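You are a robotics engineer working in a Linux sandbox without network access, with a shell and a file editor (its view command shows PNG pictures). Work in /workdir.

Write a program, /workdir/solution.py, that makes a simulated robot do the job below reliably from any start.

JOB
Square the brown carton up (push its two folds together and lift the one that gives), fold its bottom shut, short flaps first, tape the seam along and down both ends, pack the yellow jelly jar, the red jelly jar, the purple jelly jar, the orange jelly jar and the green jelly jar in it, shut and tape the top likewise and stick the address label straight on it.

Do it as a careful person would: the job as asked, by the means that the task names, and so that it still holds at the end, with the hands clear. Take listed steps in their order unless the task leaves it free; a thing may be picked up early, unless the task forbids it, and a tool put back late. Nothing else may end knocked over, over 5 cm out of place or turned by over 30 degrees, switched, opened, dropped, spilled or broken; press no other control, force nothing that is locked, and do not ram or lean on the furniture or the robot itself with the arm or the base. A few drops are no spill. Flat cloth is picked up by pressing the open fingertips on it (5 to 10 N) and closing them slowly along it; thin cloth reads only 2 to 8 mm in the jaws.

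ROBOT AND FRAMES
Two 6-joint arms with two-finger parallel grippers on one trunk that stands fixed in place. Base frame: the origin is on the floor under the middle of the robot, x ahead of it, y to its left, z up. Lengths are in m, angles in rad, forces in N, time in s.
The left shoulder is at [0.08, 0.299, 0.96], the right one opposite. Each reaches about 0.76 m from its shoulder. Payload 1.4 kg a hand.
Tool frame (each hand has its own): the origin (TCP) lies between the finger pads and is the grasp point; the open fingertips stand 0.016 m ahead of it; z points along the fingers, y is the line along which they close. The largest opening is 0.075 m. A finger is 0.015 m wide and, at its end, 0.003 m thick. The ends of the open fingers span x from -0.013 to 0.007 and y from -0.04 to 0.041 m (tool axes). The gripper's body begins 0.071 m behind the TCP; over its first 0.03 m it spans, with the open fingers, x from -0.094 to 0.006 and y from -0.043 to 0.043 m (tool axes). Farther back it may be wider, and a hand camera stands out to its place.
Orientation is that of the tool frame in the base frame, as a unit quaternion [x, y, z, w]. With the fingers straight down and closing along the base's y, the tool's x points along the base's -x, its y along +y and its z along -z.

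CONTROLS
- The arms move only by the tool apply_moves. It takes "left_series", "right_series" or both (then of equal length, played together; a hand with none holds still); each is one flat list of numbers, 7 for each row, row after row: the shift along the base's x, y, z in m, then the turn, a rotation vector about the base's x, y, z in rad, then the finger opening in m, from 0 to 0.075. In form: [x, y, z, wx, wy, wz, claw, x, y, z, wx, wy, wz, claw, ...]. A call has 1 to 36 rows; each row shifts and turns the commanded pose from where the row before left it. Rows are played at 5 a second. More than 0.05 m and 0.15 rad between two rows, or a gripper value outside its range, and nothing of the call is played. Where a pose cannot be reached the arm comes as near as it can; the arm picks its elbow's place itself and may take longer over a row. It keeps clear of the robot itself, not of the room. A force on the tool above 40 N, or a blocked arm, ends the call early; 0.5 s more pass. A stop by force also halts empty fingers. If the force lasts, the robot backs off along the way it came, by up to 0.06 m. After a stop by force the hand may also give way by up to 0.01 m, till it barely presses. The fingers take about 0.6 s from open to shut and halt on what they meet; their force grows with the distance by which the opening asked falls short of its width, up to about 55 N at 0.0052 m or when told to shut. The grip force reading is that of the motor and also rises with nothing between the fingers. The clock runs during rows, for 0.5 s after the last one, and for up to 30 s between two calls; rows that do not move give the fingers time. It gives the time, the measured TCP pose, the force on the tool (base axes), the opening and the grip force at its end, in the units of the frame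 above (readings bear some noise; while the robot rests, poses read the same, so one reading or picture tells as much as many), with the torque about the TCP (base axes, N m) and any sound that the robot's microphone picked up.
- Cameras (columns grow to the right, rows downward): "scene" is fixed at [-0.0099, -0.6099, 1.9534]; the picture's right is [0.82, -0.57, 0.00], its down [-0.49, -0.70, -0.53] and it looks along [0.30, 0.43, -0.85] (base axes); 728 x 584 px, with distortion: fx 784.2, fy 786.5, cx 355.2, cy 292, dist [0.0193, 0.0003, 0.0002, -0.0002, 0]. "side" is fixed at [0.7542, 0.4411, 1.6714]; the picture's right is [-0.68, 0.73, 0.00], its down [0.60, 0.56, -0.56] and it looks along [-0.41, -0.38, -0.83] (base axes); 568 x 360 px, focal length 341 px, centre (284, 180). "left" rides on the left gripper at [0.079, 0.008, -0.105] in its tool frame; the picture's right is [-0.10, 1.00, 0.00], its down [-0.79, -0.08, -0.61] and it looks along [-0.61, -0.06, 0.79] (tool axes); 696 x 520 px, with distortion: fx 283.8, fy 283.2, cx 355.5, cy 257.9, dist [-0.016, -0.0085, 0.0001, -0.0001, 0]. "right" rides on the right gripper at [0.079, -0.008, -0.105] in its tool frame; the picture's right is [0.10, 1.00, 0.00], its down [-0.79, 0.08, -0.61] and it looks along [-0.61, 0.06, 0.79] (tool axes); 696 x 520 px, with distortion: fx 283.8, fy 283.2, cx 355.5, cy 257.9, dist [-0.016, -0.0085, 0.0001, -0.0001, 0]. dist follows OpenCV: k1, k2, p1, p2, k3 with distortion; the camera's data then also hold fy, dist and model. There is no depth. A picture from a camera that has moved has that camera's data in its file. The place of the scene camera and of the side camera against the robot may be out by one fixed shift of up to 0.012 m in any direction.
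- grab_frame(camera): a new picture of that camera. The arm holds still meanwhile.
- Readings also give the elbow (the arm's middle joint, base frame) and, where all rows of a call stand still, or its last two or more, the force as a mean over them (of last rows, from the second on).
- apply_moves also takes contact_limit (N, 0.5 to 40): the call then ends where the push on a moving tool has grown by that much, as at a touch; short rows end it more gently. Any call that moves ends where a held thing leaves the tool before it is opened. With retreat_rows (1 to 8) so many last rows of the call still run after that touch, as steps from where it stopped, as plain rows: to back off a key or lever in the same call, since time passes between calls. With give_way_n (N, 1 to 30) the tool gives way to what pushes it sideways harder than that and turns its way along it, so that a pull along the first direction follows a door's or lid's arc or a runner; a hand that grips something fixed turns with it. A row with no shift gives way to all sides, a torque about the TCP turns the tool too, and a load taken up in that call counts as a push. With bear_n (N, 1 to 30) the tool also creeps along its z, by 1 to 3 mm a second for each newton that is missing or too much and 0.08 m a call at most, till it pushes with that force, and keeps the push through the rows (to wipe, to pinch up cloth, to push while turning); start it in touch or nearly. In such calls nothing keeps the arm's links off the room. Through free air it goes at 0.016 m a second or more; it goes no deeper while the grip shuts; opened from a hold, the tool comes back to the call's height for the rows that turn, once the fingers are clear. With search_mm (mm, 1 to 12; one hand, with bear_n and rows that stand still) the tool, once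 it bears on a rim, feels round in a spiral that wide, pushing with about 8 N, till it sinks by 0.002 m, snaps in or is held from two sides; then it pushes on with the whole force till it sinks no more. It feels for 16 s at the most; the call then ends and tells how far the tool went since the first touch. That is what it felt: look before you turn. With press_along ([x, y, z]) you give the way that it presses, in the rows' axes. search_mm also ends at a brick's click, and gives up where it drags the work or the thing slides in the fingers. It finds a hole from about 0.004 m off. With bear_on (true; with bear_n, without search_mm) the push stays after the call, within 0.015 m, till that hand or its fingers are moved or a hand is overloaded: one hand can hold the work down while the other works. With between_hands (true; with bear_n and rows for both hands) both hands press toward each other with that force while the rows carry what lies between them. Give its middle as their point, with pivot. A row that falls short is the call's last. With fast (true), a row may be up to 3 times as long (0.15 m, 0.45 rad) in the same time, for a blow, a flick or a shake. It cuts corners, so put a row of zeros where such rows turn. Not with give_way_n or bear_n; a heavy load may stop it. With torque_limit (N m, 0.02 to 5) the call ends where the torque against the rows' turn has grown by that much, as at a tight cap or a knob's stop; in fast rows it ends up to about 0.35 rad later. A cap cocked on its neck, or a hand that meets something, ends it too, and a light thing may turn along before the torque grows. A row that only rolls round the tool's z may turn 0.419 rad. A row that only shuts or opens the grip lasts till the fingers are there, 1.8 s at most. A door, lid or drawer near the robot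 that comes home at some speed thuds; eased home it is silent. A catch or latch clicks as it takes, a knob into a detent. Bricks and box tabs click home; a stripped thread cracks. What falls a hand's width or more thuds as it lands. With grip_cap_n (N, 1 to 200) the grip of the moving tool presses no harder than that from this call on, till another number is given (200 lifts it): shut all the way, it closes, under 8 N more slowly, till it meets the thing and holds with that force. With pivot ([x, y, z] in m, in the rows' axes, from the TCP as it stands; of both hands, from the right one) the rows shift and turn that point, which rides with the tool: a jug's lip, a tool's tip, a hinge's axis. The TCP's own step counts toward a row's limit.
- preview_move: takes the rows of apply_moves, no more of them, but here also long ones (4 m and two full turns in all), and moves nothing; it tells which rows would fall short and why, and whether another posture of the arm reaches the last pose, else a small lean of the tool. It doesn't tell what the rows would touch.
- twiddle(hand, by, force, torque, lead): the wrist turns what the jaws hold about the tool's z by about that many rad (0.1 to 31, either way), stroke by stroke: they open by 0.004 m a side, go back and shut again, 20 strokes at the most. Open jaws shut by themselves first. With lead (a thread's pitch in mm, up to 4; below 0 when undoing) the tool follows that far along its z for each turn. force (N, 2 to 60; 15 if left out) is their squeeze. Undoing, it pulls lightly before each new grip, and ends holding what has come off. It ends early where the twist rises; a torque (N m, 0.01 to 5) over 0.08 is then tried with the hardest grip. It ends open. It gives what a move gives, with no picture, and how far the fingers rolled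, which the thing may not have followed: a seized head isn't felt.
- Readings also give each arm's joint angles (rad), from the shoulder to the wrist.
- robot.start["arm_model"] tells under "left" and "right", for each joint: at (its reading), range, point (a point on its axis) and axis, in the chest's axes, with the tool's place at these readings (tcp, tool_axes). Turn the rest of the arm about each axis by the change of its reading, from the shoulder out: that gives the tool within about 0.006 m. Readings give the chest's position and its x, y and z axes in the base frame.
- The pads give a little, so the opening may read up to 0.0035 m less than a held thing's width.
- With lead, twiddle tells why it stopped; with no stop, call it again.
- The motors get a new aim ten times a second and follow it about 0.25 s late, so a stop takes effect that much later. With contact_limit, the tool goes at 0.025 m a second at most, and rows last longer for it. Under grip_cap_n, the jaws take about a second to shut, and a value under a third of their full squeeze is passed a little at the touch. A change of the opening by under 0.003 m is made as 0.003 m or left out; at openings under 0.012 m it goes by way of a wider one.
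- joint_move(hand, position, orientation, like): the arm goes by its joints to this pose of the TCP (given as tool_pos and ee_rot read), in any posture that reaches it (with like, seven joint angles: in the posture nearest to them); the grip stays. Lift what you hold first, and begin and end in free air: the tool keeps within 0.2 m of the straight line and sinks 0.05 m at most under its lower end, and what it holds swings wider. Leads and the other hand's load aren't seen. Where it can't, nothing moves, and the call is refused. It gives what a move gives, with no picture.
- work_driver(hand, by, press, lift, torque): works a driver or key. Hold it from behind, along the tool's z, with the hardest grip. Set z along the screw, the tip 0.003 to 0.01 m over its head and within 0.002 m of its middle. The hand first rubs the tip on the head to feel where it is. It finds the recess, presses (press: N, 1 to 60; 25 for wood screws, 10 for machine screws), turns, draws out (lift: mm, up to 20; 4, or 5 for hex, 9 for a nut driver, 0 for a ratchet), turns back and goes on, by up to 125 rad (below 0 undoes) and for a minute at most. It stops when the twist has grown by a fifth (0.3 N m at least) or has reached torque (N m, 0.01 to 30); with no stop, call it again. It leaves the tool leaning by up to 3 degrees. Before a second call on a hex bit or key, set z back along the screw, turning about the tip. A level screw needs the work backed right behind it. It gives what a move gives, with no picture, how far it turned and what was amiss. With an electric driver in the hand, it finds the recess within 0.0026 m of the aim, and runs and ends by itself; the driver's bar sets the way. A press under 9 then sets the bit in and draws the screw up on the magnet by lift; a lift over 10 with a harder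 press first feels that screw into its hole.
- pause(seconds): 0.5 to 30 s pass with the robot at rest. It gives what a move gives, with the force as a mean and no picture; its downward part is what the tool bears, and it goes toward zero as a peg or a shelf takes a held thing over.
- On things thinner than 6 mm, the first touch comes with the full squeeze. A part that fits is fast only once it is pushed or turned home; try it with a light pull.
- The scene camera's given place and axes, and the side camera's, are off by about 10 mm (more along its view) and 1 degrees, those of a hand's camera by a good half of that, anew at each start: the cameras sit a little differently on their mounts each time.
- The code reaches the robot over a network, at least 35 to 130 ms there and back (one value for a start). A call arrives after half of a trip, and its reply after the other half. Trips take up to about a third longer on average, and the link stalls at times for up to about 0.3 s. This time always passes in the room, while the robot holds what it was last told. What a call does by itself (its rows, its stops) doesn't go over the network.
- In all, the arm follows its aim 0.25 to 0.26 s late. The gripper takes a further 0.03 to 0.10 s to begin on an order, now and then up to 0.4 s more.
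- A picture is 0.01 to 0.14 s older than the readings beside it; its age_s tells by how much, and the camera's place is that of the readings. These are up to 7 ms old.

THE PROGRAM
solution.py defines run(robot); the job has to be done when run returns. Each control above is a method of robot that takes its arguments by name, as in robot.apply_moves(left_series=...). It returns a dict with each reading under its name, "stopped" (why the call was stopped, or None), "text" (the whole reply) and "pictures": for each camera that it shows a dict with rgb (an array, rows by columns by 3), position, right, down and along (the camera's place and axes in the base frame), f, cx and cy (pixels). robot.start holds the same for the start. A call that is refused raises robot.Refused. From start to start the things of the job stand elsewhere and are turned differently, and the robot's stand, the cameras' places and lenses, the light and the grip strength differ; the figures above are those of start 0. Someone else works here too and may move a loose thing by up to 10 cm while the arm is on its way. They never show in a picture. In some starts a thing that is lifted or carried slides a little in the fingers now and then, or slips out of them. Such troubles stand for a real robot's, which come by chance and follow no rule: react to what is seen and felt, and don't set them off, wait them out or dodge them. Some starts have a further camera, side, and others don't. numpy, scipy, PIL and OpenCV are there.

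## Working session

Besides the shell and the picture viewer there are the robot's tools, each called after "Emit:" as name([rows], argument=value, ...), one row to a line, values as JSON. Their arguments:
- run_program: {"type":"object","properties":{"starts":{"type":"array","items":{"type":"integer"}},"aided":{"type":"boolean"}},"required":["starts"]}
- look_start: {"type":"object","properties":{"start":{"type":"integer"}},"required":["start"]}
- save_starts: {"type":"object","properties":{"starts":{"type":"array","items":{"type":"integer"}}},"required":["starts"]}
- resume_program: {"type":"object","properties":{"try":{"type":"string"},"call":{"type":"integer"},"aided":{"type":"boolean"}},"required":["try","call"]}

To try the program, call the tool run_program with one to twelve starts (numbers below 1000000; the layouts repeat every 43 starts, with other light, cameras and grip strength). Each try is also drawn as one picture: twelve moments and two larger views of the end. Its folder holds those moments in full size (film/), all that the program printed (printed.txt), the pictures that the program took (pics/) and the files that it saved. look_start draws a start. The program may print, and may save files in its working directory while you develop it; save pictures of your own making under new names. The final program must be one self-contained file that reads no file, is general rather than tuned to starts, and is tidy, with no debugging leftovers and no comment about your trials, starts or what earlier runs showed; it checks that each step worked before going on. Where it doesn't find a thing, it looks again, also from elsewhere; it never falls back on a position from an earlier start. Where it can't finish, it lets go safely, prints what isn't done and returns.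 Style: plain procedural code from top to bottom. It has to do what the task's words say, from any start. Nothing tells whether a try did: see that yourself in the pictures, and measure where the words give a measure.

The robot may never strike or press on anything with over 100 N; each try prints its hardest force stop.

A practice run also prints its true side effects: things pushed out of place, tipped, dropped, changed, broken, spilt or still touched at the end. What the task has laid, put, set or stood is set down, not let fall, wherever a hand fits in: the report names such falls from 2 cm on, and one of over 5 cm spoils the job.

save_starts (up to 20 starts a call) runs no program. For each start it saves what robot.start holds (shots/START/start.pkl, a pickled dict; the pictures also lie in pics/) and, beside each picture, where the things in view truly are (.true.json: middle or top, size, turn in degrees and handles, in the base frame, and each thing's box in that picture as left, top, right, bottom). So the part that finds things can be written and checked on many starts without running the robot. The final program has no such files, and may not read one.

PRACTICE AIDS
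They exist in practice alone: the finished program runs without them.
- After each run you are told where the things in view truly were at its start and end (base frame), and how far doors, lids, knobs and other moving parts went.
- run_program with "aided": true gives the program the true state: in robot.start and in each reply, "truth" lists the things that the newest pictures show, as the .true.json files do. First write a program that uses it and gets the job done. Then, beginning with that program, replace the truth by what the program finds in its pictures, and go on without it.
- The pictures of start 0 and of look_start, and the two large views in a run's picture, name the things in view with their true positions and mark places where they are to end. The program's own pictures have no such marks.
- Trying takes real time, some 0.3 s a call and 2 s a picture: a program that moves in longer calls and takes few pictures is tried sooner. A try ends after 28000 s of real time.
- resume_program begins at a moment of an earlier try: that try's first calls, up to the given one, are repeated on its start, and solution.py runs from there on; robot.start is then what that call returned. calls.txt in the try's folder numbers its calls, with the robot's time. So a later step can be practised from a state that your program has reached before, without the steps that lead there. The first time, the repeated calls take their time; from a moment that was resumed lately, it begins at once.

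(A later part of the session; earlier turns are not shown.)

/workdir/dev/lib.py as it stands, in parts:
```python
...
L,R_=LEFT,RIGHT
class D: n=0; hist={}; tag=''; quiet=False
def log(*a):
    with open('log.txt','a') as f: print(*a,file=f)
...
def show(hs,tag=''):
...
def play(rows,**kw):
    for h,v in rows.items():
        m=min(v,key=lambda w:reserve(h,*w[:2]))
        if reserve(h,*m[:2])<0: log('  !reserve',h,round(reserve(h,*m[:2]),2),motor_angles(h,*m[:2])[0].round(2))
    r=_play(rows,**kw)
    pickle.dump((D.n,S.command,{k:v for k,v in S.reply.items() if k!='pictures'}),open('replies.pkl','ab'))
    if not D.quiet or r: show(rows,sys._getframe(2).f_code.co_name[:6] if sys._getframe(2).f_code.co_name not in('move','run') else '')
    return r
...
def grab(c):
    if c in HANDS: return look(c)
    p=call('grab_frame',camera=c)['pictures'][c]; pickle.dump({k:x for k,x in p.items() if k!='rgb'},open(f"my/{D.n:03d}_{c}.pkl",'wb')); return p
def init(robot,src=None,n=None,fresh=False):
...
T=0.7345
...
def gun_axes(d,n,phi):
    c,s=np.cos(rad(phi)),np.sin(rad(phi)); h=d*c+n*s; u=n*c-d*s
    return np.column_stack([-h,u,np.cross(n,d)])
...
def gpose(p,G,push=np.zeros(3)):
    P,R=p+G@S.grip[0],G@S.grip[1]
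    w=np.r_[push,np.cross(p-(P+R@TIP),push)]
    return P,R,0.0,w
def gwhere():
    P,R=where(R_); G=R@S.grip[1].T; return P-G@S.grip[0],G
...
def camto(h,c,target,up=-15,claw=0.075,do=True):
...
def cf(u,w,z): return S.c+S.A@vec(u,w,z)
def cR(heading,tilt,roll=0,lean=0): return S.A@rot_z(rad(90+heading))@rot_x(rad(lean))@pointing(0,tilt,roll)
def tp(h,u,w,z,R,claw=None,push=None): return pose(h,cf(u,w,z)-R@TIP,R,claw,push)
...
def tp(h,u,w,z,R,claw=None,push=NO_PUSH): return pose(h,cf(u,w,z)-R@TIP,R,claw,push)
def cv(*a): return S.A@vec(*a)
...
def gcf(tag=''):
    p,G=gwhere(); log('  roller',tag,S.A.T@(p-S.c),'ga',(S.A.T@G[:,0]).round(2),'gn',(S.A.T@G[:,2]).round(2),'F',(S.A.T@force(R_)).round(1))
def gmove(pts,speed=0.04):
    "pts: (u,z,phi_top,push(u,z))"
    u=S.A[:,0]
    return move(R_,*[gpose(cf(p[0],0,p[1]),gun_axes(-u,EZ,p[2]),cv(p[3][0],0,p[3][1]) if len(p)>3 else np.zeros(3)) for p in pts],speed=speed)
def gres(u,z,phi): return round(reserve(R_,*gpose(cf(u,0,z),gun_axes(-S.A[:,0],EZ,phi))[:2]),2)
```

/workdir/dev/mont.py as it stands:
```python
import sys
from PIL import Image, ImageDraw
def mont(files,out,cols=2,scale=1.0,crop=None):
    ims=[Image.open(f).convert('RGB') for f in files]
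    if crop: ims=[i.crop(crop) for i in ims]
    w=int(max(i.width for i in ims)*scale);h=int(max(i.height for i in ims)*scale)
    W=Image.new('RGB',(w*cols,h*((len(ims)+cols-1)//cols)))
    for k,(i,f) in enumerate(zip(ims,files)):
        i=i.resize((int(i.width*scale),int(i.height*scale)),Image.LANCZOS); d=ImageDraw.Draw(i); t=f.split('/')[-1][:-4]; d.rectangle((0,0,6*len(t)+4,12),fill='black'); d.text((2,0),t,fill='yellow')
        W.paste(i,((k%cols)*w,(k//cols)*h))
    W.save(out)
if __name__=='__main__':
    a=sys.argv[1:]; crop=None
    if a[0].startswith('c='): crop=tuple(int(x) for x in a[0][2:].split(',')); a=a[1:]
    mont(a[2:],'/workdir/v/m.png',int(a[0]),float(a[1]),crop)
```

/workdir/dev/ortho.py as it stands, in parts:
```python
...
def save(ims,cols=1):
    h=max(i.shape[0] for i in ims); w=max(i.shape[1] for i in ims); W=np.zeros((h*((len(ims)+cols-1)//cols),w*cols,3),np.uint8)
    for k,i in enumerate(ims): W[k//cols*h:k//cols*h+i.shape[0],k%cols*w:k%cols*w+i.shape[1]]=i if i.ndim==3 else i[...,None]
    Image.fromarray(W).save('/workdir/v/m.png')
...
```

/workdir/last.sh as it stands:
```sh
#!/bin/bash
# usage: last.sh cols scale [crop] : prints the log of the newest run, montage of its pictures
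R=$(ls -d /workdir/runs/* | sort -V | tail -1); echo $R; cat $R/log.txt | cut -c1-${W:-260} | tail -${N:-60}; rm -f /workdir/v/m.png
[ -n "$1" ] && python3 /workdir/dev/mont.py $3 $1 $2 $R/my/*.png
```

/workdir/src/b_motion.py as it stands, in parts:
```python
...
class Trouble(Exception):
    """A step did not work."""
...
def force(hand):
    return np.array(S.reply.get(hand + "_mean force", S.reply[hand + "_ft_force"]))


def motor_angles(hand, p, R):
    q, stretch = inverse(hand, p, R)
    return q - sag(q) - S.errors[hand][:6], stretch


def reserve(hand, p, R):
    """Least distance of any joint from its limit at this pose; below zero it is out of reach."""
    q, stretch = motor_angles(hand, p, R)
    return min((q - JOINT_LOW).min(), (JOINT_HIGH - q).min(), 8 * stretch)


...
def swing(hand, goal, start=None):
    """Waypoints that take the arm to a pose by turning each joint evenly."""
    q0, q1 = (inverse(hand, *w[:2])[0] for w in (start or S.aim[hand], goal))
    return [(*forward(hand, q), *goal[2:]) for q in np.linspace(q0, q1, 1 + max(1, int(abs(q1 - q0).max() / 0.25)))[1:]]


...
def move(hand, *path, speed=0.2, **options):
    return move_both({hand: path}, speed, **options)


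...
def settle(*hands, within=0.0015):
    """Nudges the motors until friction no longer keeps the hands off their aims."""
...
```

View /workdir/v/m.png

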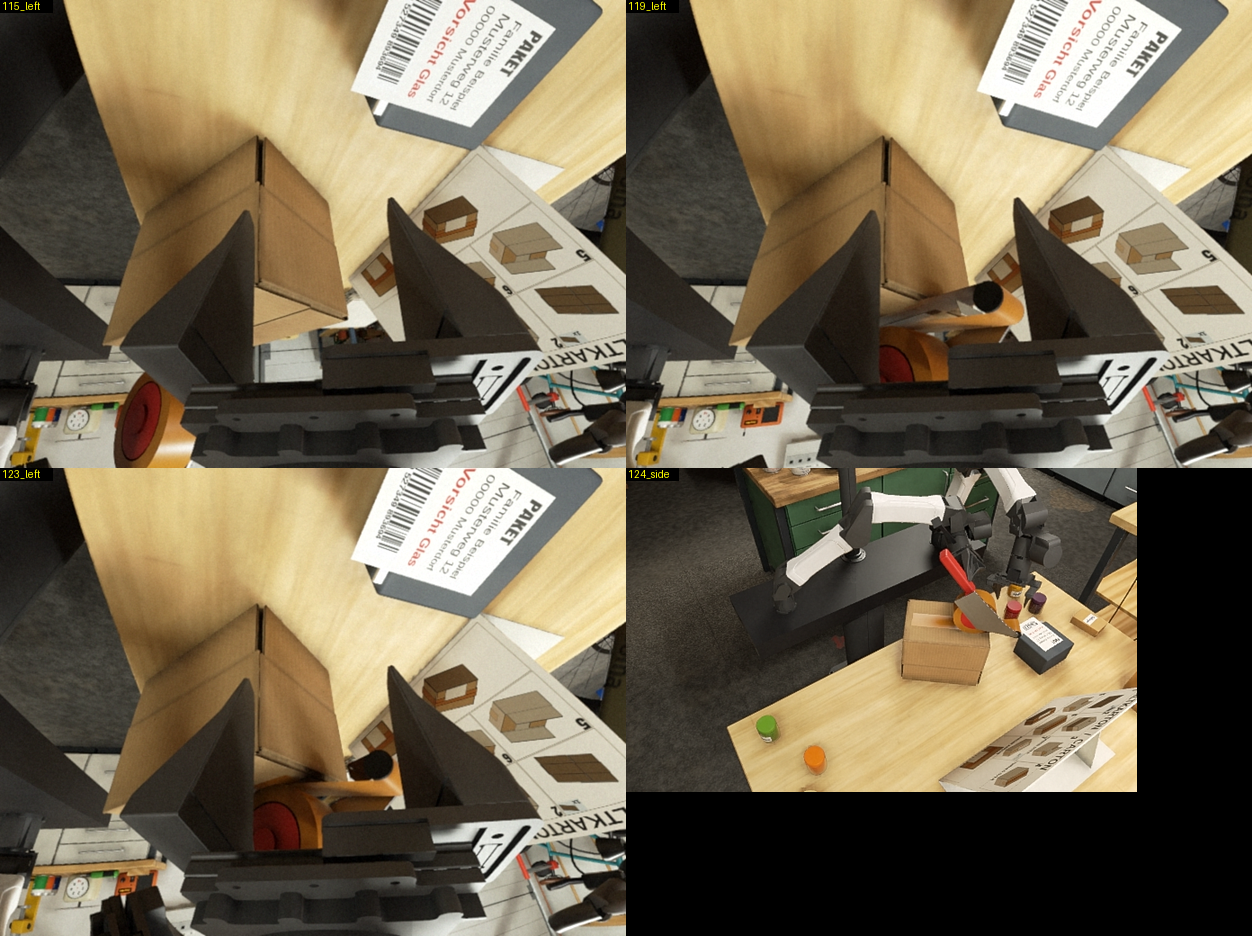

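```bash
cd /workdir; cat > solution.py <<'E'
import sys; sys.path.insert(0,'/workdir/dev')
from lib import *
@main
def run(robot):
    init(robot,'064',124)
    gmove([(-0.17,0.05,127),(0.0,0.08,127)],speed=0.1); gcf()
    camto(L,cf(-0.24,-0.14,0.10),cf(-0.12,0,0),up=0)
    grab(L); grab('side')
E
cat > z.sh <<'E'
#!/bin/bash
# z.sh scale file:l,t,r,b ...   (files in newest run's my/, or run/file)
R=$(ls -d /workdir/runs/* | sort -V | tail -1); python3 - $R "$@" <<'P'
import sys,glob
from PIL import Image,ImageDraw
R=sys.argv[1]; sc=float(sys.argv[2]); ims=[]
for a in sys.argv[3:]:
    f,_,b=a.partition(':')
    fs=sorted(glob.glob('/workdir/runs/'+f.split('/')[0]+'*/my/'+f.split('/')[1]+'*.png') if '/' in f else glob.glob(R+'/my/'+f+'*.png'))
    for f in fs:
        im=Image.open(f)
        if b: im=im.crop(tuple(map(int,b.split(','))))
        im=im.resize((int(im.width*sc),int(im.height*sc)),Image.LANCZOS); ImageDraw.Draw(im).text((2,2),f.split('/')[-1],fill='yellow'); ims.append(im)
x=y=h=0; pos=[]
for im in ims:
    if x and x+im.width>1500: x=0; y+=h; h=0
    pos.append((x,y)); x+=im.width; h=max(h,im.height)
o=Image.new('RGB',(max(p[0]+i.width for p,i in zip(pos,ims)),y+h))
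for p,im in zip(pos,ims): o.paste(im,p)
o.save('/workdir/v/m.png')
P
E
chmod +x z.sh
```

```text
(no output)
```

Emit:
resume_program(try="runs/064_start17", call=124)

```text
start 17: the program ran to its end; ended at 202 s after 4 calls; force stops 0; side effects: pc gun is still touched; picture: runs/065_start17/film.png
truly, at the start (base frame, m): brown carton middle [0.445, 0.085, 0.742], turned -90.0 degrees; jelly jar middle [0.331, 0.439, 0.772], turned 65.0 degrees; brown carton inside top [0.4, 0.085, 0.818], turned -90.0 degrees; jelly jar middle [0.409, 0.342, 0.772], turned -115.0 degrees; jelly jar middle [0.426, 0.441, 0.772], turned -154.0 degrees; jelly jar middle [0.51, -0.43, 0.772], turned -110.0 degrees; jelly jar middle [0.369, -0.496, 0.772], turned 27.0 degrees; address label middle [0.54, 0.305, 0.815], turned -90.0 degrees; red tape gun middle [0.489, -0.303, 0.769], turned 5.0 degrees; parcel twine middle [0.61, -0.49, 0.778], turned -90.0 degrees; brown carton right bottom flap middle [0.36, -0.1, 0.744], turned to -0.0 degrees (shut 90.0, open 0.0); gift tag box middle [0.57, 0.535, 0.755], turned -82.0 degrees; brown carton right wall middle [0.445, -0.1, 0.744], turned to 2.0 degrees (shut 90.0, open 0.0); brown carton back bottom flap middle [0.356, -0.065, 0.751], turned to 0.0 degrees (shut 90.0, open 0.0); brown carton back wall middle [0.445, -0.065, 0.751], turned to 178.0 degrees (shut 90.0, open 0.0); label feeder middle [0.566, 0.305, 0.777], turned -90.0 degrees
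truly, at the end (base frame, m): brown carton middle [0.363, 0.08, 0.866], turned -130.0 degrees; jelly jar middle [0.331, 0.439, 0.772], turned 65.0 degrees; brown carton inside top [0.422, 0.031, 0.911], turned -130.0 degrees; jelly jar middle [0.409, 0.342, 0.772], turned -115.0 degrees; jelly jar middle [0.426, 0.441, 0.772], turned -154.0 degrees; jelly jar middle [0.51, -0.43, 0.772], turned -110.0 degrees; jelly jar middle [0.369, -0.496, 0.772], turned 27.0 degrees; address label middle [0.54, 0.305, 0.815], turned -90.0 degrees; red tape gun middle [0.345, -0.074, 1.083], turned 46.0 degrees; brown carton left bottom flap middle [0.468, 0.087, 0.913], turned to 90.0 degrees (shut 90.0, open 0.0); brown carton left wall middle [0.493, 0.116, 0.866], turned to 88.9 degrees (shut 90.0, open 0.0); brown carton front bottom flap middle [0.392, 0.056, 0.917], turned to 90.3 degrees (shut 90.0, open 0.0); brown carton left top flap middle [0.493, 0.117, 0.782], turned to -1.3 degrees (shut 90.0, open 0.0); brown carton back bottom flap middle [0.45, 0.005, 0.917], turned to 89.9 degrees (shut 90.0, open 0.0); label feeder middle [0.566, 0.305, 0.777], turned -90.0 degrees; brown carton back wall middle [0.48, -0.02, 0.866], turned to 91.1 degrees (shut 90.0, open 0.0)
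truly, parts that move: brown carton right bottom flap turns from 90 (shut) to 0 (open) degrees: -0 at the start, -0 to 90 on the way, 90 at the end; brown carton right wall turns from 90 (shut) to 0 (open) degrees: 2 at the start, 2 to 88.9 on the way, 88.9 at the end; brown carton back bottom flap turns from 90 (shut) to 0 (open) degrees: 0 at the start, 0 to 89.9 on the way, 89.9 at the end; brown carton back wall turns from 90 (shut) to 0 (open) degrees: 178 at the start, 91.1 to 178 on the way, 91.1 at the end; brown carton left bottom flap turns from 90 (shut) to 0 (open) degrees: 90 at the start, 90 to 90 on the way, 90 at the end; brown carton left wall turns from 90 (shut) to 0 (open) degrees: 88.9 at the start, 88.9 to 88.9 on the way, 88.9 at the end; brown carton front bottom flap turns from 90 (shut) to 0 (open) degrees: 90.3 at the start, 90.3 to 90.3 on the way, 90.3 at the end; brown carton left top flap turns from 90 (shut) to 0 (open) degrees: -1.3 at the start, -1.3 to -1.3 on the way, -1.3 at the end
```

```bash
cd /workdir; ./last.sh; ./z.sh 2 064/119:250,250,480,400 064/123:250,250,480,400 '*left:200,100,500,400' '*side:270,110,470,240'
```

```text
/workdir/runs/065_start17
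  !reserve right -0.03 [ 1.07  1.08  0.24  1.56 -1.24 -1.16]
#125 [200] R[0.342 -0.075 1.136] e[1 -1 1] r2 F[0 4 -3] o22 g56 
  roller  [0.005 0.003 0.075] ga [-0.57  0.01 -0.82] gn [ 0.   -1.   -0.01] F [-3.4 -1.8 -3. ]
#126 [201] L[0.483 0.213 0.947] e[0 4 -1] r0 F[-5 1 -2] o75 g0 
```

View /workdir/v/m.png

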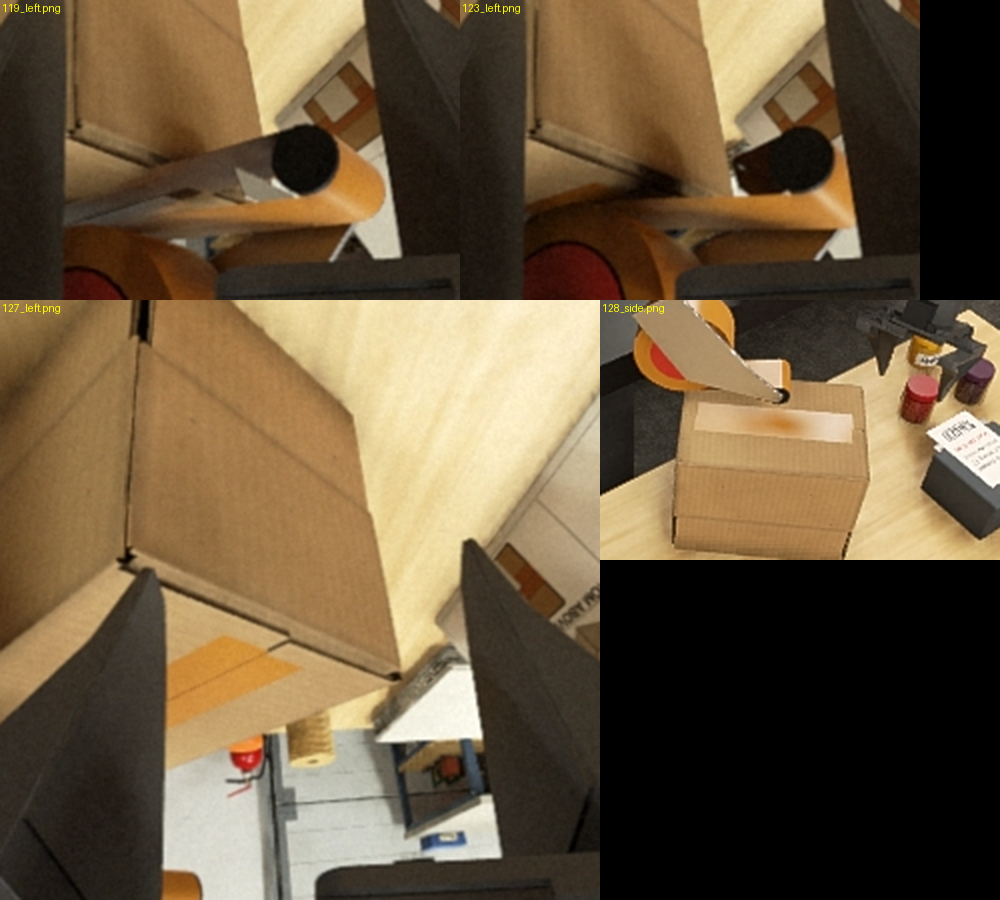

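```bash
cd /workdir
cat > solution.py <<'E'
import sys; sys.path.insert(0,'/workdir/dev')
from lib import *
@main
def run(robot):
    init(robot,'065',128)
    move(L,*swing(L,tp(L,-0.05,0,0.05,cR(0,15,-90),0.04)))
    move(L,tp(L,-0.04,0,0.006,cR(0,10,-90),0.04),speed=0.05); move(L,tp(L,-0.04,0,0.004,cR(0,10,-90),0.04,cv(0,0,-14)),speed=0.05)
    gmove([(0.16,0.06,120),(0.15,-0.06,115)],speed=0.1); settle(R_); gcf()
    for x in (0.125,0.11,0.095,0.08):
        gmove([(x,-0.06,115)],speed=0.03); gcf()
    for z in (-0.045,-0.03,-0.015):
        gmove([(0.08,z,115)],speed=0.03); gcf()
    gmove([(0.16,-0.0,115)],speed=0.05); gcf()
    grab('scene')
E
```

```text
(no output)
```

Emit:
resume_program(try="runs/065_start17", call=128, aided=true)

```text
start 17: the program ran to its end; ended at 227 s after 17 calls; force stops 0; side effects: pc carton front bottom is still touched; pc gun is still touched; picture: runs/066_start17/film.png
truly, at the start (base frame, m): brown carton middle [0.445, 0.085, 0.742], turned -90.0 degrees; jelly jar middle [0.331, 0.439, 0.772], turned 65.0 degrees; brown carton inside top [0.4, 0.085, 0.818], turned -90.0 degrees; jelly jar middle [0.409, 0.342, 0.772], turned -115.0 degrees; jelly jar middle [0.426, 0.441, 0.772], turned -154.0 degrees; jelly jar middle [0.51, -0.43, 0.772], turned -110.0 degrees; jelly jar middle [0.369, -0.496, 0.772], turned 27.0 degrees; address label middle [0.54, 0.305, 0.815], turned -90.0 degrees; red tape gun middle [0.489, -0.303, 0.769], turned 5.0 degrees; parcel twine middle [0.61, -0.49, 0.778], turned -90.0 degrees; brown carton right bottom flap middle [0.36, -0.1, 0.744], turned to -0.0 degrees (shut 90.0, open 0.0); gift tag box middle [0.57, 0.535, 0.755], turned -82.0 degrees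; brown carton right wall middle [0.445, -0.1, 0.744], turned to 2.0 degrees (shut 90.0, open 0.0); brown carton back bottom flap middle [0.356, -0.065, 0.751], turned to 0.0 degrees (shut 90.0, open 0.0); brown carton back wall middle [0.445, -0.065, 0.751], turned to 178.0 degrees (shut 90.0, open 0.0); label feeder middle [0.566, 0.305, 0.777], turned -90.0 degrees
truly, at the end (base frame, m): brown carton middle [0.365, 0.082, 0.866], turned -128.0 degrees; jelly jar middle [0.331, 0.439, 0.772], turned 65.0 degrees; brown carton inside top [0.425, 0.034, 0.911], turned -128.0 degrees; jelly jar middle [0.409, 0.342, 0.772], turned -115.0 degrees; jelly jar middle [0.426, 0.441, 0.772], turned -154.0 degrees; jelly jar middle [0.51, -0.43, 0.772], turned -110.0 degrees; jelly jar middle [0.369, -0.496, 0.772], turned 27.0 degrees; address label middle [0.54, 0.305, 0.815], turned -90.0 degrees; brown carton left bottom flap middle [0.47, 0.091, 0.913], turned to 90.0 degrees (shut 90.0, open 0.0); brown carton front bottom flap middle [0.395, 0.058, 0.917], turned to 90.3 degrees (shut 90.0, open 0.0); brown carton back bottom flap middle [0.454, 0.008, 0.917], turned to 90.0 degrees (shut 90.0, open 0.0); red tape gun middle [0.269, -0.155, 1.01], turned 52.0 degrees; brown carton left wall middle [0.494, 0.121, 0.866], turned to 88.9 degrees (shut 90.0, open 0.0); brown carton back wall middle [0.484, -0.016, 0.866], turned to 91.1 degrees (shut 90.0, open 0.0); brown carton right bottom flap middle [0.379, -0.025, 0.913], turned to 90.0 degrees (shut 90.0, open 0.0); brown carton left top flap middle [0.495, 0.121, 0.782], turned to -1.3 degrees (shut 90.0, open 0.0)
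truly, parts that move: brown carton right bottom flap turns from 90 (shut) to 0 (open) degrees: -0 at the start, -0 to 90 on the way, 90 at the end; brown carton right wall turns from 90 (shut) to 0 (open) degrees: 2 at the start, 2 to 88.9 on the way, 88.9 at the end; brown carton back bottom flap turns from 90 (shut) to 0 (open) degrees: 0 at the start, 0 to 90 on the way, 90 at the end; brown carton back wall turns from 90 (shut) to 0 (open) degrees: 178 at the start, 91.1 to 178 on the way, 91.1 at the end; brown carton left wall turns from 90 (shut) to 0 (open) degrees: 88.9 at the start, 88.9 to 88.9 on the way, 88.9 at the end; brown carton front bottom flap turns from 90 (shut) to 0 (open) degrees: 90.3 at the start, 90.3 to 90.3 on the way, 90.3 at the end; brown carton left bottom flap turns from 90 (shut) to 0 (open) degrees: 90 at the start, 90 to 90 on the way, 90 at the end; brown carton left top flap turns from 90 (shut) to 0 (open) degrees: -1.3 at the start, -1.3 to -1.3 on the way, -1.3 at the end
```

```bash
cd /workdir; W=150 ./last.sh; ./z.sh 2.5 '*scene:220,190,500,412'
```

```text
/workdir/runs/066_start17
#129 [204] L[0.457 0.091 0.972] e[1 3 -5] r1 F[-2 1 -1] o40 g0 C[0.363 0.08 0.866] y-130 t90 bb:90 bw:91 fb:90 lb:90 lw:89 rb:90 rw:89
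#130 [206] L[0.458 0.084 0.944] e[7 5 11] r2 F[2 2 4] o40 g0 C[0.363 0.08 0.866] y-130 t90 bb:90 bw:91 fb:90 lb:90 lt:-1 lw:89 rb:90
#131 [207] L[0.45 0.086 0.931] e[0 7 0] r1 F[1 2 15] o39 g0 C[0.363 0.08 0.866] y-130 t90 bb:90 bw:91 fb:90 lb:90 lt:-1 lw:89 rb:90
  !reserve right -0.27 [ 1.29 -0.17  1.94  1.8  -1.21 -0.56]
#132 [211] R[0.274 -0.172 1.065] e[1 -3 41] r10 F[-7 -9 13] o22 g56 heard:rip C[0.364 0.079 0.866] y-130 t90 bb:90 bw:91 fb:90 lb:90 lt:-1 lw:89 rb:90
#133 [212] settle R[0.269 -0.17 1.006] e[-3 -1 -17] r6 F[-1 2 -2] o22 g56 heard:snap C[0.364 0.08 0.866] y-129 t90 bb:90 bw:91 fb:90 lb:90 lt:-1 lw:89
#134 [213] settle R[0.271 -0.167 1.013] e[-1 1 -11] r4 F[0 0 -5] o22 g56 C[0.364 0.08 0.866] y-129 t90 bb:90 bw:91 fb:90 lb:90 lt:-1 lw:89 rb:90
#135 [214] settle R[0.272 -0.17 1.021] e[-1 -1 -2] r1 F[-1 -1 -5] o22 g56 C[0.364 0.08 0.866] y-129 t90 bb:90 bw:91 fb:90 lb:90 lt:-1 lw:89 rb:90
#136 [215] settle R[0.273 -0.169 1.022] e[0 0 -1] r0 F[0 -2 -4] o22 g56 C[0.364 0.08 0.866] y-129 t90 bb:90 bw:91 fb:90 lb:90 lt:-1 lw:89 rb:90
  roller  [ 0.15  -0.001 -0.061] ga [-0.42 -0.01 -0.91] gn [-0.   -1.    0.01] F [ 1.2  1.4 -4.3]
#137 [217] R[0.286 -0.151 1.024] e[-2 -2 0] r0 F[0 -2 -4] o22 g56 C[0.364 0.08 0.866] y-129 t90 bb:90 bw:91 fb:90 lb:90 lt:-1 lw:89 rb:90
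  roller  [ 0.128  0.    -0.06 ] ga [-0.42  0.   -0.91] gn [-0. -1.  0.] F [ 1.3  1.2 -3.7]
#138 [218] R[0.294 -0.143 1.022] e[-2 -6 -1] r4 F[-1 -5 -6] o22 g56 C[0.364 0.08 0.866] y-129 t90 bb:90 bw:91 fb:90 lb:90 lt:-1 lw:89 rb:90
  roller  [ 0.128  0.003 -0.068] ga [-0.36  0.   -0.93] gn [-0. -1. -0.] F [ 5.1  2.1 -5.8]
#139 [219] R[0.301 -0.135 1.022] e[-4 -11 -2] r7 F[-2 -5 -5] o22 g56 C[0.364 0.08 0.866] y-129 t90 bb:90 bw:91 fb:90 lb:90 lt:-1 lw:89 rb:90
  roller  [ 0.128  0.004 -0.074] ga [-0.31  0.01 -0.95] gn [ 0.01 -1.   -0.01] F [ 5.1  0.8 -4.9]
#140 [221] R[0.308 -0.125 1.019] e[-5 -13 -4] r10 F[-2 -8 -5] o22 g56 C[0.364 0.08 0.866] y-129 t90 bb:90 bw:91 fb:90 lb:90 lt:-1 lw:89 rb:90
  roller  [ 0.125  0.003 -0.081] ga [-0.26 -0.   -0.97] gn [ 0. -1.  0.] F [ 7.6  3.4 -5. ]
#141 [222] R[0.309 -0.124 1.03 ] e[-4 -12 -8] r10 F[-2 -3 -6] o22 g56 C[0.364 0.08 0.866] y-129 t90 bb:90 bw:91 fb:90 lb:90 lt:-1 lw:89 rb:90
  roller  [ 0.124  0.003 -0.071] ga [-0.26 -0.   -0.97] gn [ 0. -1.  0.] F [ 4.   0.2 -6. ]
#142 [223] R[0.31 -0.125 1.045] e[-4 -13 -9] r10 F[-3 -4 -7] o22 g56 C[0.364 0.08 0.866] y-129 t90 bb:90 bw:91 fb:90 lb:90 lt:-1 lw:89 rb:90
  roller  [ 0.124  0.004 -0.056] ga [-0.26 -0.   -0.97] gn [-0. -1.  0.] F [ 4.9 -0.1 -7.2]
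#143 [224] R[0.311 -0.12 1.051] e[-3 -8 -17] r9 F[-1 -9 -8] o22 g56 C[0.365 0.082 0.866] y-128 t90 bb:90 bw:91 fb:90 lb:90 lt:-1 lw:89 rb:90
  roller  [ 0.117 -0.003 -0.049] ga [-0.27 -0.03 -0.96] gn [ 0.   -1.    0.03] F [ 8.1  4.5 -7.5]
  !reserve right -0.07 [ 1.26 -0.1   2.06  1.6  -1.19 -0.65]
#144 [227] R[0.275 -0.157 1.067] e[8 20 -16] r11 F[4 1 -7] o22 g56 heard:rip C[0.365 0.082 0.866] y-128 t90 bb:90 bw:91 fb:90 lb:90 lt:-1 lw:89 rb:90
  roller  [ 0.112 -0.017  0.006] ga [-0.57 -0.07 -0.82] gn [-0.   -1.    0.09] F [-3.2  2.4 -7. ]
```

View /workdir/v/m.png

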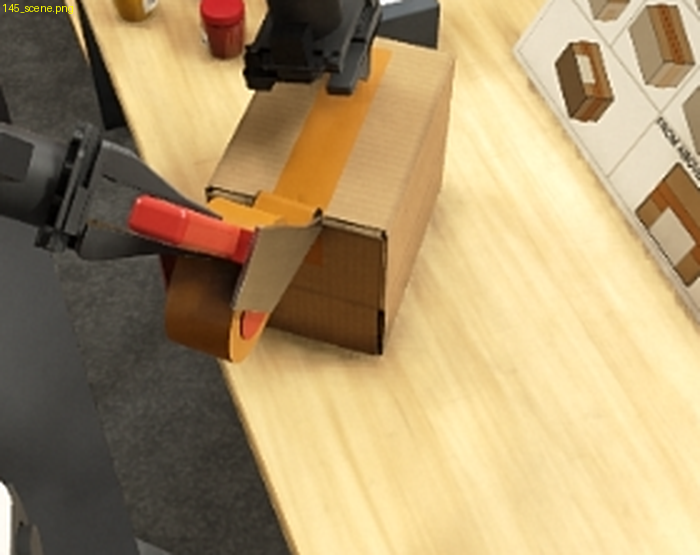

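```bash
cd /workdir; cat > solution.py <<'E'
import sys; sys.path.insert(0,'/workdir/dev')
from lib import *
@main
def run(robot):
    init(robot,'066',131); D.quiet=True
    def st(tag=''):
        p,G=gwhere(); q=S.A.T@(p-S.c); g=S.A.T@G[:,0]
        log(D.n,tag,q,'phi',round(np.degrees(np.arctan2(-g[2],g[0]))),'F',(S.A.T@force(R_)).round(0),S.reply.get('heard',''),[k for k in S.reply if 'reach' in k])
    gmove([(0.12,0.07,130),(0.165,0.03,135),(0.165,-0.03,150)],speed=0.1); st(); log(gres(0.12,-0.04,150),gres(0.12,-0.04,160),gres(0.12,-0.04,170))
    grab('scene')
    gmove([(0.15,-0.04,160)],speed=0.05); settle(R_); st()
    for x in (0.125,0.115,0.105):
        gmove([(x,-0.04,160)],speed=0.03); st()
    for z in (-0.03,-0.02):
        gmove([(0.105,z,160)],speed=0.03); st()
    gmove([(0.16,-0.0,150)],speed=0.05); st()
    grab('scene')
E
```

```text
(no output)
```

Emit:
resume_program(try="runs/066_start17", call=131)

```text
start 17: the program ran to its end; ended at 226 s after 14 calls; force stops 1, the hardest at 54 N; side effects: pc carton front bottom is still touched; pc gun is still touched; picture: runs/067_start17/film.png
truly, at the start (base frame, m): brown carton middle [0.445, 0.085, 0.742], turned -90.0 degrees; jelly jar middle [0.331, 0.439, 0.772], turned 65.0 degrees; brown carton inside top [0.4, 0.085, 0.818], turned -90.0 degrees; jelly jar middle [0.409, 0.342, 0.772], turned -115.0 degrees; jelly jar middle [0.426, 0.441, 0.772], turned -154.0 degrees; jelly jar middle [0.51, -0.43, 0.772], turned -110.0 degrees; jelly jar middle [0.369, -0.496, 0.772], turned 27.0 degrees; address label middle [0.54, 0.305, 0.815], turned -90.0 degrees; red tape gun middle [0.489, -0.303, 0.769], turned 5.0 degrees; parcel twine middle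 [0.61, -0.49, 0.778], turned -90.0 degrees; brown carton right bottom flap middle [0.36, -0.1, 0.744], turned to -0.0 degrees (shut 90.0, open 0.0); gift tag box middle [0.57, 0.535, 0.755], turned -82.0 degrees; brown carton right wall middle [0.445, -0.1, 0.744], turned to 2.0 degrees (shut 90.0, open 0.0); brown carton back bottom flap middle [0.356, -0.065, 0.751], turned to 0.0 degrees (shut 90.0, open 0.0); brown carton back wall middle [0.445, -0.065, 0.751], turned to 178.0 degrees (shut 90.0, open 0.0); label feeder middle [0.566, 0.305, 0.777], turned -90.0 degrees
truly, at the end (base frame, m): brown carton middle [0.372, 0.118, 0.866], turned -133.0 degrees; jelly jar middle [0.331, 0.439, 0.772], turned 65.0 degrees; brown carton inside top [0.428, 0.066, 0.911], turned -133.0 degrees; jelly jar middle [0.409, 0.342, 0.772], turned -115.0 degrees; jelly jar middle [0.426, 0.441, 0.772], turned -154.0 degrees; jelly jar middle [0.51, -0.43, 0.772], turned -110.0 degrees; jelly jar middle [0.369, -0.496, 0.772], turned 27.0 degrees; address label middle [0.54, 0.305, 0.815], turned -90.0 degrees; brown carton back bottom flap middle [0.455, 0.037, 0.917], turned to 89.9 degrees (shut 90.0, open 0.0); brown carton front bottom flap middle [0.4, 0.092, 0.917], turned to 90.3 degrees (shut 90.0, open 0.0); brown carton left bottom flap middle [0.477, 0.119, 0.913], turned to 90.0 degrees (shut 90.0, open 0.0); red tape gun middle [0.249, -0.137, 1.016], turned 60.0 degrees; brown carton right bottom flap middle [0.378, 0.01, 0.913], turned to 90.0 degrees (shut 90.0, open 0.0); brown carton back wall middle [0.483, 0.012, 0.866], turned to 91.1 degrees (shut 90.0, open 0.0); brown carton left wall middle [0.503, 0.147, 0.866], turned to 88.9 degrees (shut 90.0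, open 0.0); brown carton right wall middle [0.352, -0.018, 0.866], turned to 88.9 degrees (shut 90.0, open 0.0)
truly, parts that move: brown carton right bottom flap turns from 90 (shut) to 0 (open) degrees: -0 at the start, -0 to 90 on the way, 90 at the end; brown carton right wall turns from 90 (shut) to 0 (open) degrees: 2 at the start, 2 to 88.9 on the way, 88.9 at the end; brown carton back bottom flap turns from 90 (shut) to 0 (open) degrees: 0 at the start, 0 to 89.9 on the way, 89.9 at the end; brown carton back wall turns from 90 (shut) to 0 (open) degrees: 178 at the start, 91.1 to 178 on the way, 91.1 at the end; brown carton left wall turns from 90 (shut) to 0 (open) degrees: 88.9 at the start, 88.9 to 88.9 on the way, 88.9 at the end; brown carton front bottom flap turns from 90 (shut) to 0 (open) degrees: 90.3 at the start, 90.3 to 90.3 on the way, 90.3 at the end; brown carton left bottom flap turns from 90 (shut) to 0 (open) degrees: 90 at the start, 90 to 90 on the way, 90 at the end; brown carton left top flap turns from 90 (shut) to 0 (open) degrees: -1.3 at the start, -1.3 to -1.3 on the way, -1.3 at the end
```

```bash
cd /workdir; W=150 ./last.sh; ./z.sh 2.5 '*scene:220,220,440,400'
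```

```text
/workdir/runs/067_start17
  !reserve right -0.11 [ 1.4  -0.28  2.33  1.65 -1.27 -0.17]
#132 [211] R[0.236 -0.185 1.021] e[8 45 -4] r11 F[1 -2 -4] o22 g56 STOP stopped in row 16 (right hand): the force on the tool passed its limit at 54 N
132  [ 0.111 -0.039  0.027] phi 147 F [ 1.  2. -4.]  ['right hand out of reach, approached as far as the arm can']
0.15 0.08 0.02
138  [ 0.102 -0.049  0.026] phi 156 F [-5.  1. -8.]  []
139  [ 0.071 -0.065  0.035] phi 158 F [-4. -3. -2.]  []
140  [ 0.063 -0.065  0.039] phi 159 F [-3. -1. -0.]  []
141  [ 0.06  -0.065  0.02 ] phi 155 F [-2. -2. -3.]  []
142  [ 0.064 -0.068  0.005] phi 150 F [ 2.  0. -4.]  []
143  [ 0.063 -0.07   0.01 ] phi 150 F [-0.  0. -6.]  []
144  [ 0.073 -0.079  0.071] phi 157 F [-7.  8. -9.]  []
```

View /workdir/v/m.png

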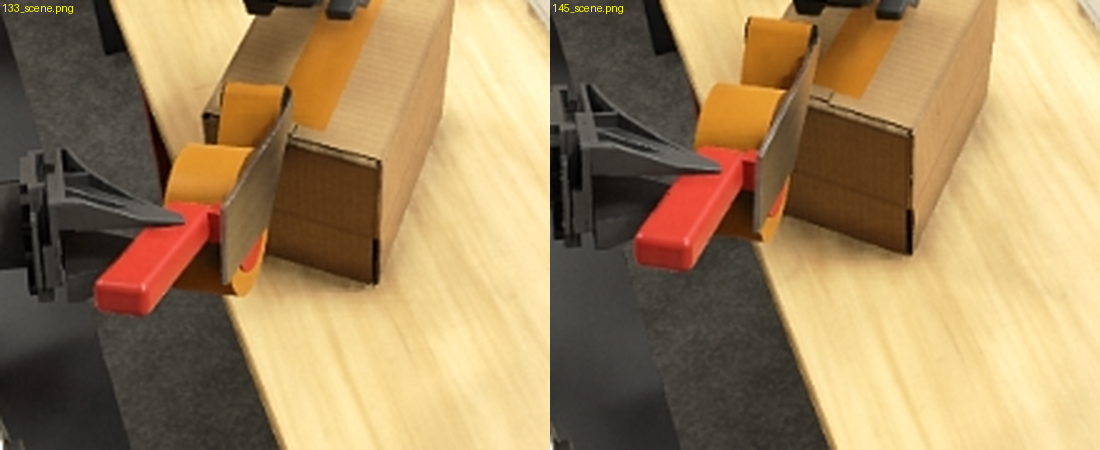

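```bash
cd /workdir; cat > solution.py <<'E'
import sys; sys.path.insert(0,'/workdir/dev')
from lib import *
@main
def run(robot):
    init(robot,'066',131); D.quiet=True
    u,w=S.A[:,0],S.A[:,1]
    def st(tag=''):
        p,G=gwhere(); q=S.A.T@(p-S.c); g=S.A.T@G[:,0]
        log(D.n,tag,q,'phi',round(np.degrees(np.arctan2(-g[0],-g[1]))),'F',(S.A.T@force(R_)).round(0),S.reply.get('heard',''),[k for k in S.reply if 'reach' in k])
        return 'heard' in S.reply
    gp=lambda x,y,z,phi: gpose(cf(x,y,z),gun_axes(w,u,phi))
    move(R_,*swing(R_,gp(0.12,0.14,0.12,20)),gp(0.16,0.0,-0.045,20),speed=0.1); st()
    for phi in (20,35,50,65,80,95):
        log(reserve(R_,*gp(0.15,-0.03,-0.045,phi)[:2]))
        move(R_,gp(0.15,-0.02,-0.045,phi),speed=0.06); settle(R_); st()
        move(R_,gp(0.095,-0.02,-0.045,phi),speed=0.04); a=st()
        move(R_,gp(0.095,0.02,-0.045,phi),speed=0.03); b=st()
        move(R_,gp(0.15,0.02,-0.045,phi),speed=0.05); 
        if a or b or st(): break
    grab('scene')
E
```

```text
(no output)
```

Emit:
resume_program(try="runs/066_start17", call=131)

```text
start 17: the program ran to its end; ended at 271 s after 50 calls; force stops 0; side effects: pc carton front bottom is still touched; pc gun is still touched; picture: runs/068_start17/film.png
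truly, at the start (base frame, m): brown carton middle [0.445, 0.085, 0.742], turned -90.0 degrees; jelly jar middle [0.331, 0.439, 0.772], turned 65.0 degrees; brown carton inside top [0.4, 0.085, 0.818], turned -90.0 degrees; jelly jar middle [0.409, 0.342, 0.772], turned -115.0 degrees; jelly jar middle [0.426, 0.441, 0.772], turned -154.0 degrees; jelly jar middle [0.51, -0.43, 0.772], turned -110.0 degrees; jelly jar middle [0.369, -0.496, 0.772], turned 27.0 degrees; address label middle [0.54, 0.305, 0.815], turned -90.0 degrees; red tape gun middle [0.489, -0.303, 0.769], turned 5.0 degrees; parcel twine middle [0.61, -0.49, 0.778], turned -90.0 degrees; brown carton right bottom flap middle [0.36, -0.1, 0.744], turned to -0.0 degrees (shut 90.0, open 0.0); gift tag box middle [0.57, 0.535, 0.755], turned -82.0 degrees; brown carton right wall middle [0.445, -0.1, 0.744], turned to 2.0 degrees (shut 90.0, open 0.0); brown carton back bottom flap middle [0.356, -0.065, 0.751], turned to 0.0 degrees (shut 90.0, open 0.0); brown carton back wall middle [0.445, -0.065, 0.751], turned to 178.0 degrees (shut 90.0, open 0.0); label feeder middle [0.566, 0.305, 0.777], turned -90.0 degrees
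truly, at the end (base frame, m): brown carton middle [0.363, 0.08, 0.866], turned -129.0 degrees; jelly jar middle [0.331, 0.439, 0.772], turned 65.0 degrees; brown carton inside top [0.422, 0.031, 0.911], turned -129.0 degrees; jelly jar middle [0.409, 0.342, 0.772], turned -115.0 degrees; jelly jar middle [0.426, 0.441, 0.772], turned -154.0 degrees; jelly jar middle [0.51, -0.43, 0.772], turned -110.0 degrees; jelly jar middle [0.369, -0.496, 0.772], turned 27.0 degrees; address label middle [0.54, 0.305, 0.815], turned -90.0 degrees; brown carton left bottom flap middle [0.468, 0.087, 0.913], turned to 90.0 degrees (shut 90.0, open 0.0); brown carton front bottom flap middle [0.392, 0.056, 0.917], turned to 90.3 degrees (shut 90.0, open 0.0); brown carton back bottom flap middle [0.45, 0.005, 0.917], turned to 89.7 degrees (shut 90.0, open 0.0); red tape gun middle [0.392, -0.243, 1.069], turned 46.0 degrees; brown carton left wall middle [0.492, 0.116, 0.866], turned to 88.9 degrees (shut 90.0, open 0.0); brown carton back wall middle [0.48, -0.02, 0.866], turned to 91.1 degrees (shut 90.0, open 0.0); brown carton right bottom flap middle [0.375, -0.027, 0.913], turned to 90.0 degrees (shut 90.0, open 0.0); brown carton left top flap middle [0.493, 0.117, 0.782], turned to -1.3 degrees (shut 90.0, open 0.0)
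truly, parts that move: brown carton right bottom flap turns from 90 (shut) to 0 (open) degrees: -0 at the start, -0 to 90 on the way, 90 at the end; brown carton right wall turns from 90 (shut) to 0 (open) degrees: 2 at the start, 2 to 2 on the way, 2 at the end; brown carton back bottom flap turns from 90 (shut) to 0 (open) degrees: 0 at the start, 0 to 89.9 on the way, 89.7 at the end; brown carton back wall turns from 90 (shut) to 0 (open) degrees: 178 at the start, 91.1 to 178 on the way, 91.1 at the end; brown carton left bottom flap turns from 90 (shut) to 0 (open) degrees: 90 at the start, 90 to 90 on the way, 90 at the end; brown carton front bottom flap turns from 90 (shut) to 0 (open) degrees: 90.3 at the start, 90.3 to 90.3 on the way, 90.3 at the end; brown carton left wall turns from 90 (shut) to 0 (open) degrees: 88.9 at the start, 88.9 to 88.9 on the way, 88.9 at the end; brown carton left top flap turns from 90 (shut) to 0 (open) degrees: -1.3 at the start, -1.3 to -1.3 on the way, -1.3 at the end
```

```bash
cd /workdir; W=150 ./last.sh; ./z.sh 2.5 '*scene:220,220,480,440'
```

```text
/workdir/runs/068_start17
  !reserve right -0.72 [-0.11  1.02  0.24  2.26  0.3  -2.23]
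132  [0.039 0.044 0.017] phi 64 F [ 4.  0. -5.]  ['right hand out of reach, approached as far as the arm can']
0.00046146529231183564
  !reserve right -0.05 [ 0.01  0.52  1.59  1.36  0.34 -2.11]
  !reserve right -0.02 [ 0.04  0.5   1.62  1.34  0.34 -2.08]
  !reserve right -0.02 [ 0.04  0.5   1.62  1.34  0.34 -2.08]
  !reserve right -0.02 [ 0.04  0.5   1.62  1.34  0.34 -2.08]
  !reserve right -0.02 [ 0.04  0.5   1.62  1.34  0.34 -2.08]
137  [0.038 0.025 0.015] phi 61 F [ 1. -0. -3.]  []
  !reserve right -0.0 [ 0.05  0.52  1.59  1.35  0.35 -2.06]
138  [0.038 0.025 0.015] phi 61 F [ 1.  0. -2.]  ['right hand out of reach, approached as far as the arm can']
139  [0.037 0.025 0.014] phi 60 F [-2. -1. -1.]  ['right hand out of reach, approached as far as the arm can']
  !reserve right -0.08 [-0.03  0.63  1.41  1.44  0.33 -2.14]
140  [0.052 0.026 0.015] phi 61 F [-2. -2. -1.]  ['right hand out of reach, approached as far as the arm can']
0.22545472043897785
  !reserve right -0.05 [-0.02  0.58  1.49  1.4   0.34 -2.11]
145  [0.054 0.023 0.015] phi 63 F [ 0. -1. -5.]  []
146  [0.036 0.023 0.014] phi 63 F [ 2. -0. -5.]  ['right hand out of reach, approached as far as the arm can']
147  [0.036 0.023 0.014] phi 63 F [ 2. -0. -5.]  ['right hand out of reach, approached as far as the arm can']
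148  [0.084 0.022 0.017] phi 64 F [-2.  0. -3.]  []
0.5006087175222893
153  [0.069 0.045 0.044] phi 78 F [ 0.  0. -4.]  []
154  [0.028 0.051 0.045] phi 77 F [ 0. -1. -3.]  []
155  [0.028 0.078 0.047] phi 75 F [-3. -5. -1.]  []
156  [0.071 0.088 0.048] phi 78 F [ 4.  1. -7.]  []
0.535509964277904
161  [0.076 0.074 0.046] phi 84 F [ 2.  1. -5.]  []
162  [0.03  0.073 0.048] phi 82 F [ 7.  1. -8.]  ['right hand out of reach, approached as far as the arm can']
163  [0.044 0.094 0.044] phi 76 F [ 0. -5. -3.]  []
164  [0.077 0.11  0.048] phi 82 F [-1.  1. -4.]  []
0.36046005335356357
169  [0.082 0.1   0.045] phi 87 F [ 1.  0. -4.]  []
170  [0.051 0.102 0.047] phi 87 F [ 3. -1. -5.]  ['right hand out of reach, approached as far as the arm can']
171  [0.056 0.138 0.047] phi 86 F [-4. -2. -2.]  []
172  [0.103 0.135 0.046] phi 86 F [-3. -1. -1.]  []
0.2988914368011364
177  [0.104 0.122 0.043] phi 91 F [ 2.  1. -5.]  []
178  [0.081 0.125 0.043] phi 91 F [ 5.  0. -6.]  ['right hand out of reach, approached as far as the arm can']
179  [0.078 0.161 0.043] phi 90 F [-1. -0. -4.]  []
180  [0.13  0.159 0.04 ] phi 91 F [-3. -1. -3.]  []
```

View /workdir/v/m.png

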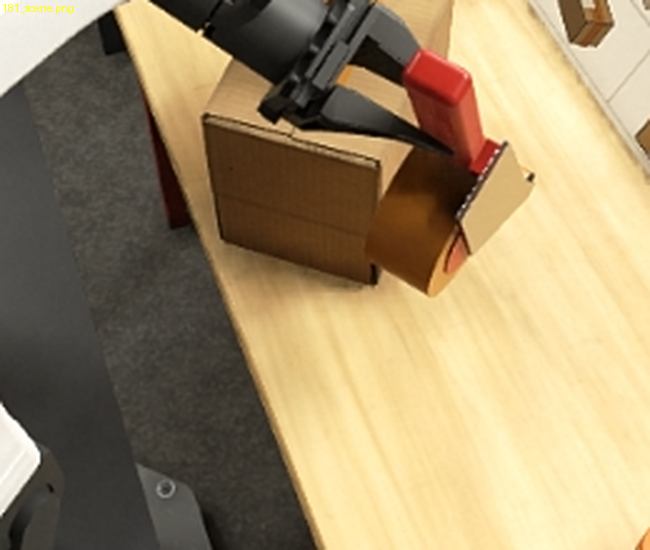

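```bash
cd /workdir; python3 - <<'E'
s=open('dev/lib.py').read()
s=s.replace("motor_angles(h,*m[:2])[0].round(2))\n","motor_angles(h,*m[:2])[0].round(2))\n        if reserve(h,*m[:2])<-0.08: raise Trouble('reach')\n",1)
s=s.replace("    if not D.quiet or r: show(","    if not D.quiet or r or any('reach' in k for k in S.reply): show(")
open('dev/lib.py','w').write(s)
s=open('solution.py').read()
s=s.replace("move(R_,*swing(R_,gp(0.12,0.14,0.12,20)),gp(0.16,0.0,-0.045,20),speed=0.1); st()",
"move(R_,*swing(R_,gpose(cf(0.12,0.15,0.06),gun_axes(-u,EZ,125))),speed=0.15); move(R_,*swing(R_,gp(0.17,0.04,0.0,55)),speed=0.15); move(R_,gp(0.16,0.0,-0.045,40),speed=0.1); st()")
s=s.replace("(20,35,50,65,80,95)","(30,45,60,75,90,105)")
open('solution.py','w').write(s)
E
```

```text
(no output)
```

Emit:
resume_program(try="runs/066_start17", call=131)

```text
start 17: the program ran to its end; ended at 277 s after 42 calls; force stops 0; side effects: pc carton front bottom is still touched; pc gun is still touched; picture: runs/069_start17/film.png
truly, at the start (base frame, m): brown carton middle [0.445, 0.085, 0.742], turned -90.0 degrees; jelly jar middle [0.331, 0.439, 0.772], turned 65.0 degrees; brown carton inside top [0.4, 0.085, 0.818], turned -90.0 degrees; jelly jar middle [0.409, 0.342, 0.772], turned -115.0 degrees; jelly jar middle [0.426, 0.441, 0.772], turned -154.0 degrees; jelly jar middle [0.51, -0.43, 0.772], turned -110.0 degrees; jelly jar middle [0.369, -0.496, 0.772], turned 27.0 degrees; address label middle [0.54, 0.305, 0.815], turned -90.0 degrees; red tape gun middle [0.489, -0.303, 0.769], turned 5.0 degrees; parcel twine middle [0.61, -0.49, 0.778], turned -90.0 degrees; brown carton right bottom flap middle [0.36, -0.1, 0.744], turned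 to -0.0 degrees (shut 90.0, open 0.0); gift tag box middle [0.57, 0.535, 0.755], turned -82.0 degrees; brown carton right wall middle [0.445, -0.1, 0.744], turned to 2.0 degrees (shut 90.0, open 0.0); brown carton back bottom flap middle [0.356, -0.065, 0.751], turned to 0.0 degrees (shut 90.0, open 0.0); brown carton back wall middle [0.445, -0.065, 0.751], turned to 178.0 degrees (shut 90.0, open 0.0); label feeder middle [0.566, 0.305, 0.777], turned -90.0 degrees
truly, at the end (base frame, m): brown carton middle [0.365, 0.082, 0.866], turned -128.0 degrees; jelly jar middle [0.331, 0.439, 0.772], turned 65.0 degrees; brown carton inside top [0.426, 0.035, 0.911], turned -128.0 degrees; jelly jar middle [0.409, 0.342, 0.772], turned -115.0 degrees; jelly jar middle [0.426, 0.441, 0.772], turned -154.0 degrees; jelly jar middle [0.51, -0.43, 0.772], turned -110.0 degrees; jelly jar middle [0.369, -0.496, 0.772], turned 27.0 degrees; address label middle [0.54, 0.305, 0.815], turned -90.0 degrees; brown carton left bottom flap middle [0.47, 0.093, 0.913], turned to 90.0 degrees (shut 90.0, open 0.0); brown carton front bottom flap middle [0.395, 0.059, 0.917], turned to 90.3 degrees (shut 90.0, open 0.0); brown carton back bottom flap middle [0.455, 0.01, 0.917], turned to 89.7 degrees (shut 90.0, open 0.0); red tape gun middle [0.242, -0.192, 0.858], turned 50.0 degrees; brown carton left wall middle [0.494, 0.123, 0.866], turned to 88.9 degrees (shut 90.0, open 0.0); brown carton back wall middle [0.485, -0.014, 0.866], turned to 91.1 degrees (shut 90.0, open 0.0); brown carton right bottom flap middle [0.38, -0.024, 0.913], turned to 90.0 degrees (shut 90.0, open 0.0); brown carton left top flap middle [0.494, 0.123, 0.782], turned to -1.2 degrees (shut 90.0, open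 0.0)
truly, parts that move: brown carton right bottom flap turns from 90 (shut) to 0 (open) degrees: -0 at the start, -0 to 90 on the way, 90 at the end; brown carton right wall turns from 90 (shut) to 0 (open) degrees: 2 at the start, 2 to 2 on the way, 2 at the end; brown carton back bottom flap turns from 90 (shut) to 0 (open) degrees: 0 at the start, 0 to 89.9 on the way, 89.7 at the end; brown carton back wall turns from 90 (shut) to 0 (open) degrees: 178 at the start, 91.1 to 178 on the way, 91.1 at the end; brown carton left bottom flap turns from 90 (shut) to 0 (open) degrees: 90 at the start, 90 to 90 on the way, 90 at the end; brown carton front bottom flap turns from 90 (shut) to 0 (open) degrees: 90.3 at the start, 90.3 to 90.3 on the way, 90.3 at the end; brown carton left wall turns from 90 (shut) to 0 (open) degrees: 88.9 at the start, 88.9 to 88.9 on the way, 88.9 at the end; brown carton left top flap turns from 90 (shut) to 0 (open) degrees: -1.3 at the start, -1.3 to -1.2 on the way, -1.2 at the end
```

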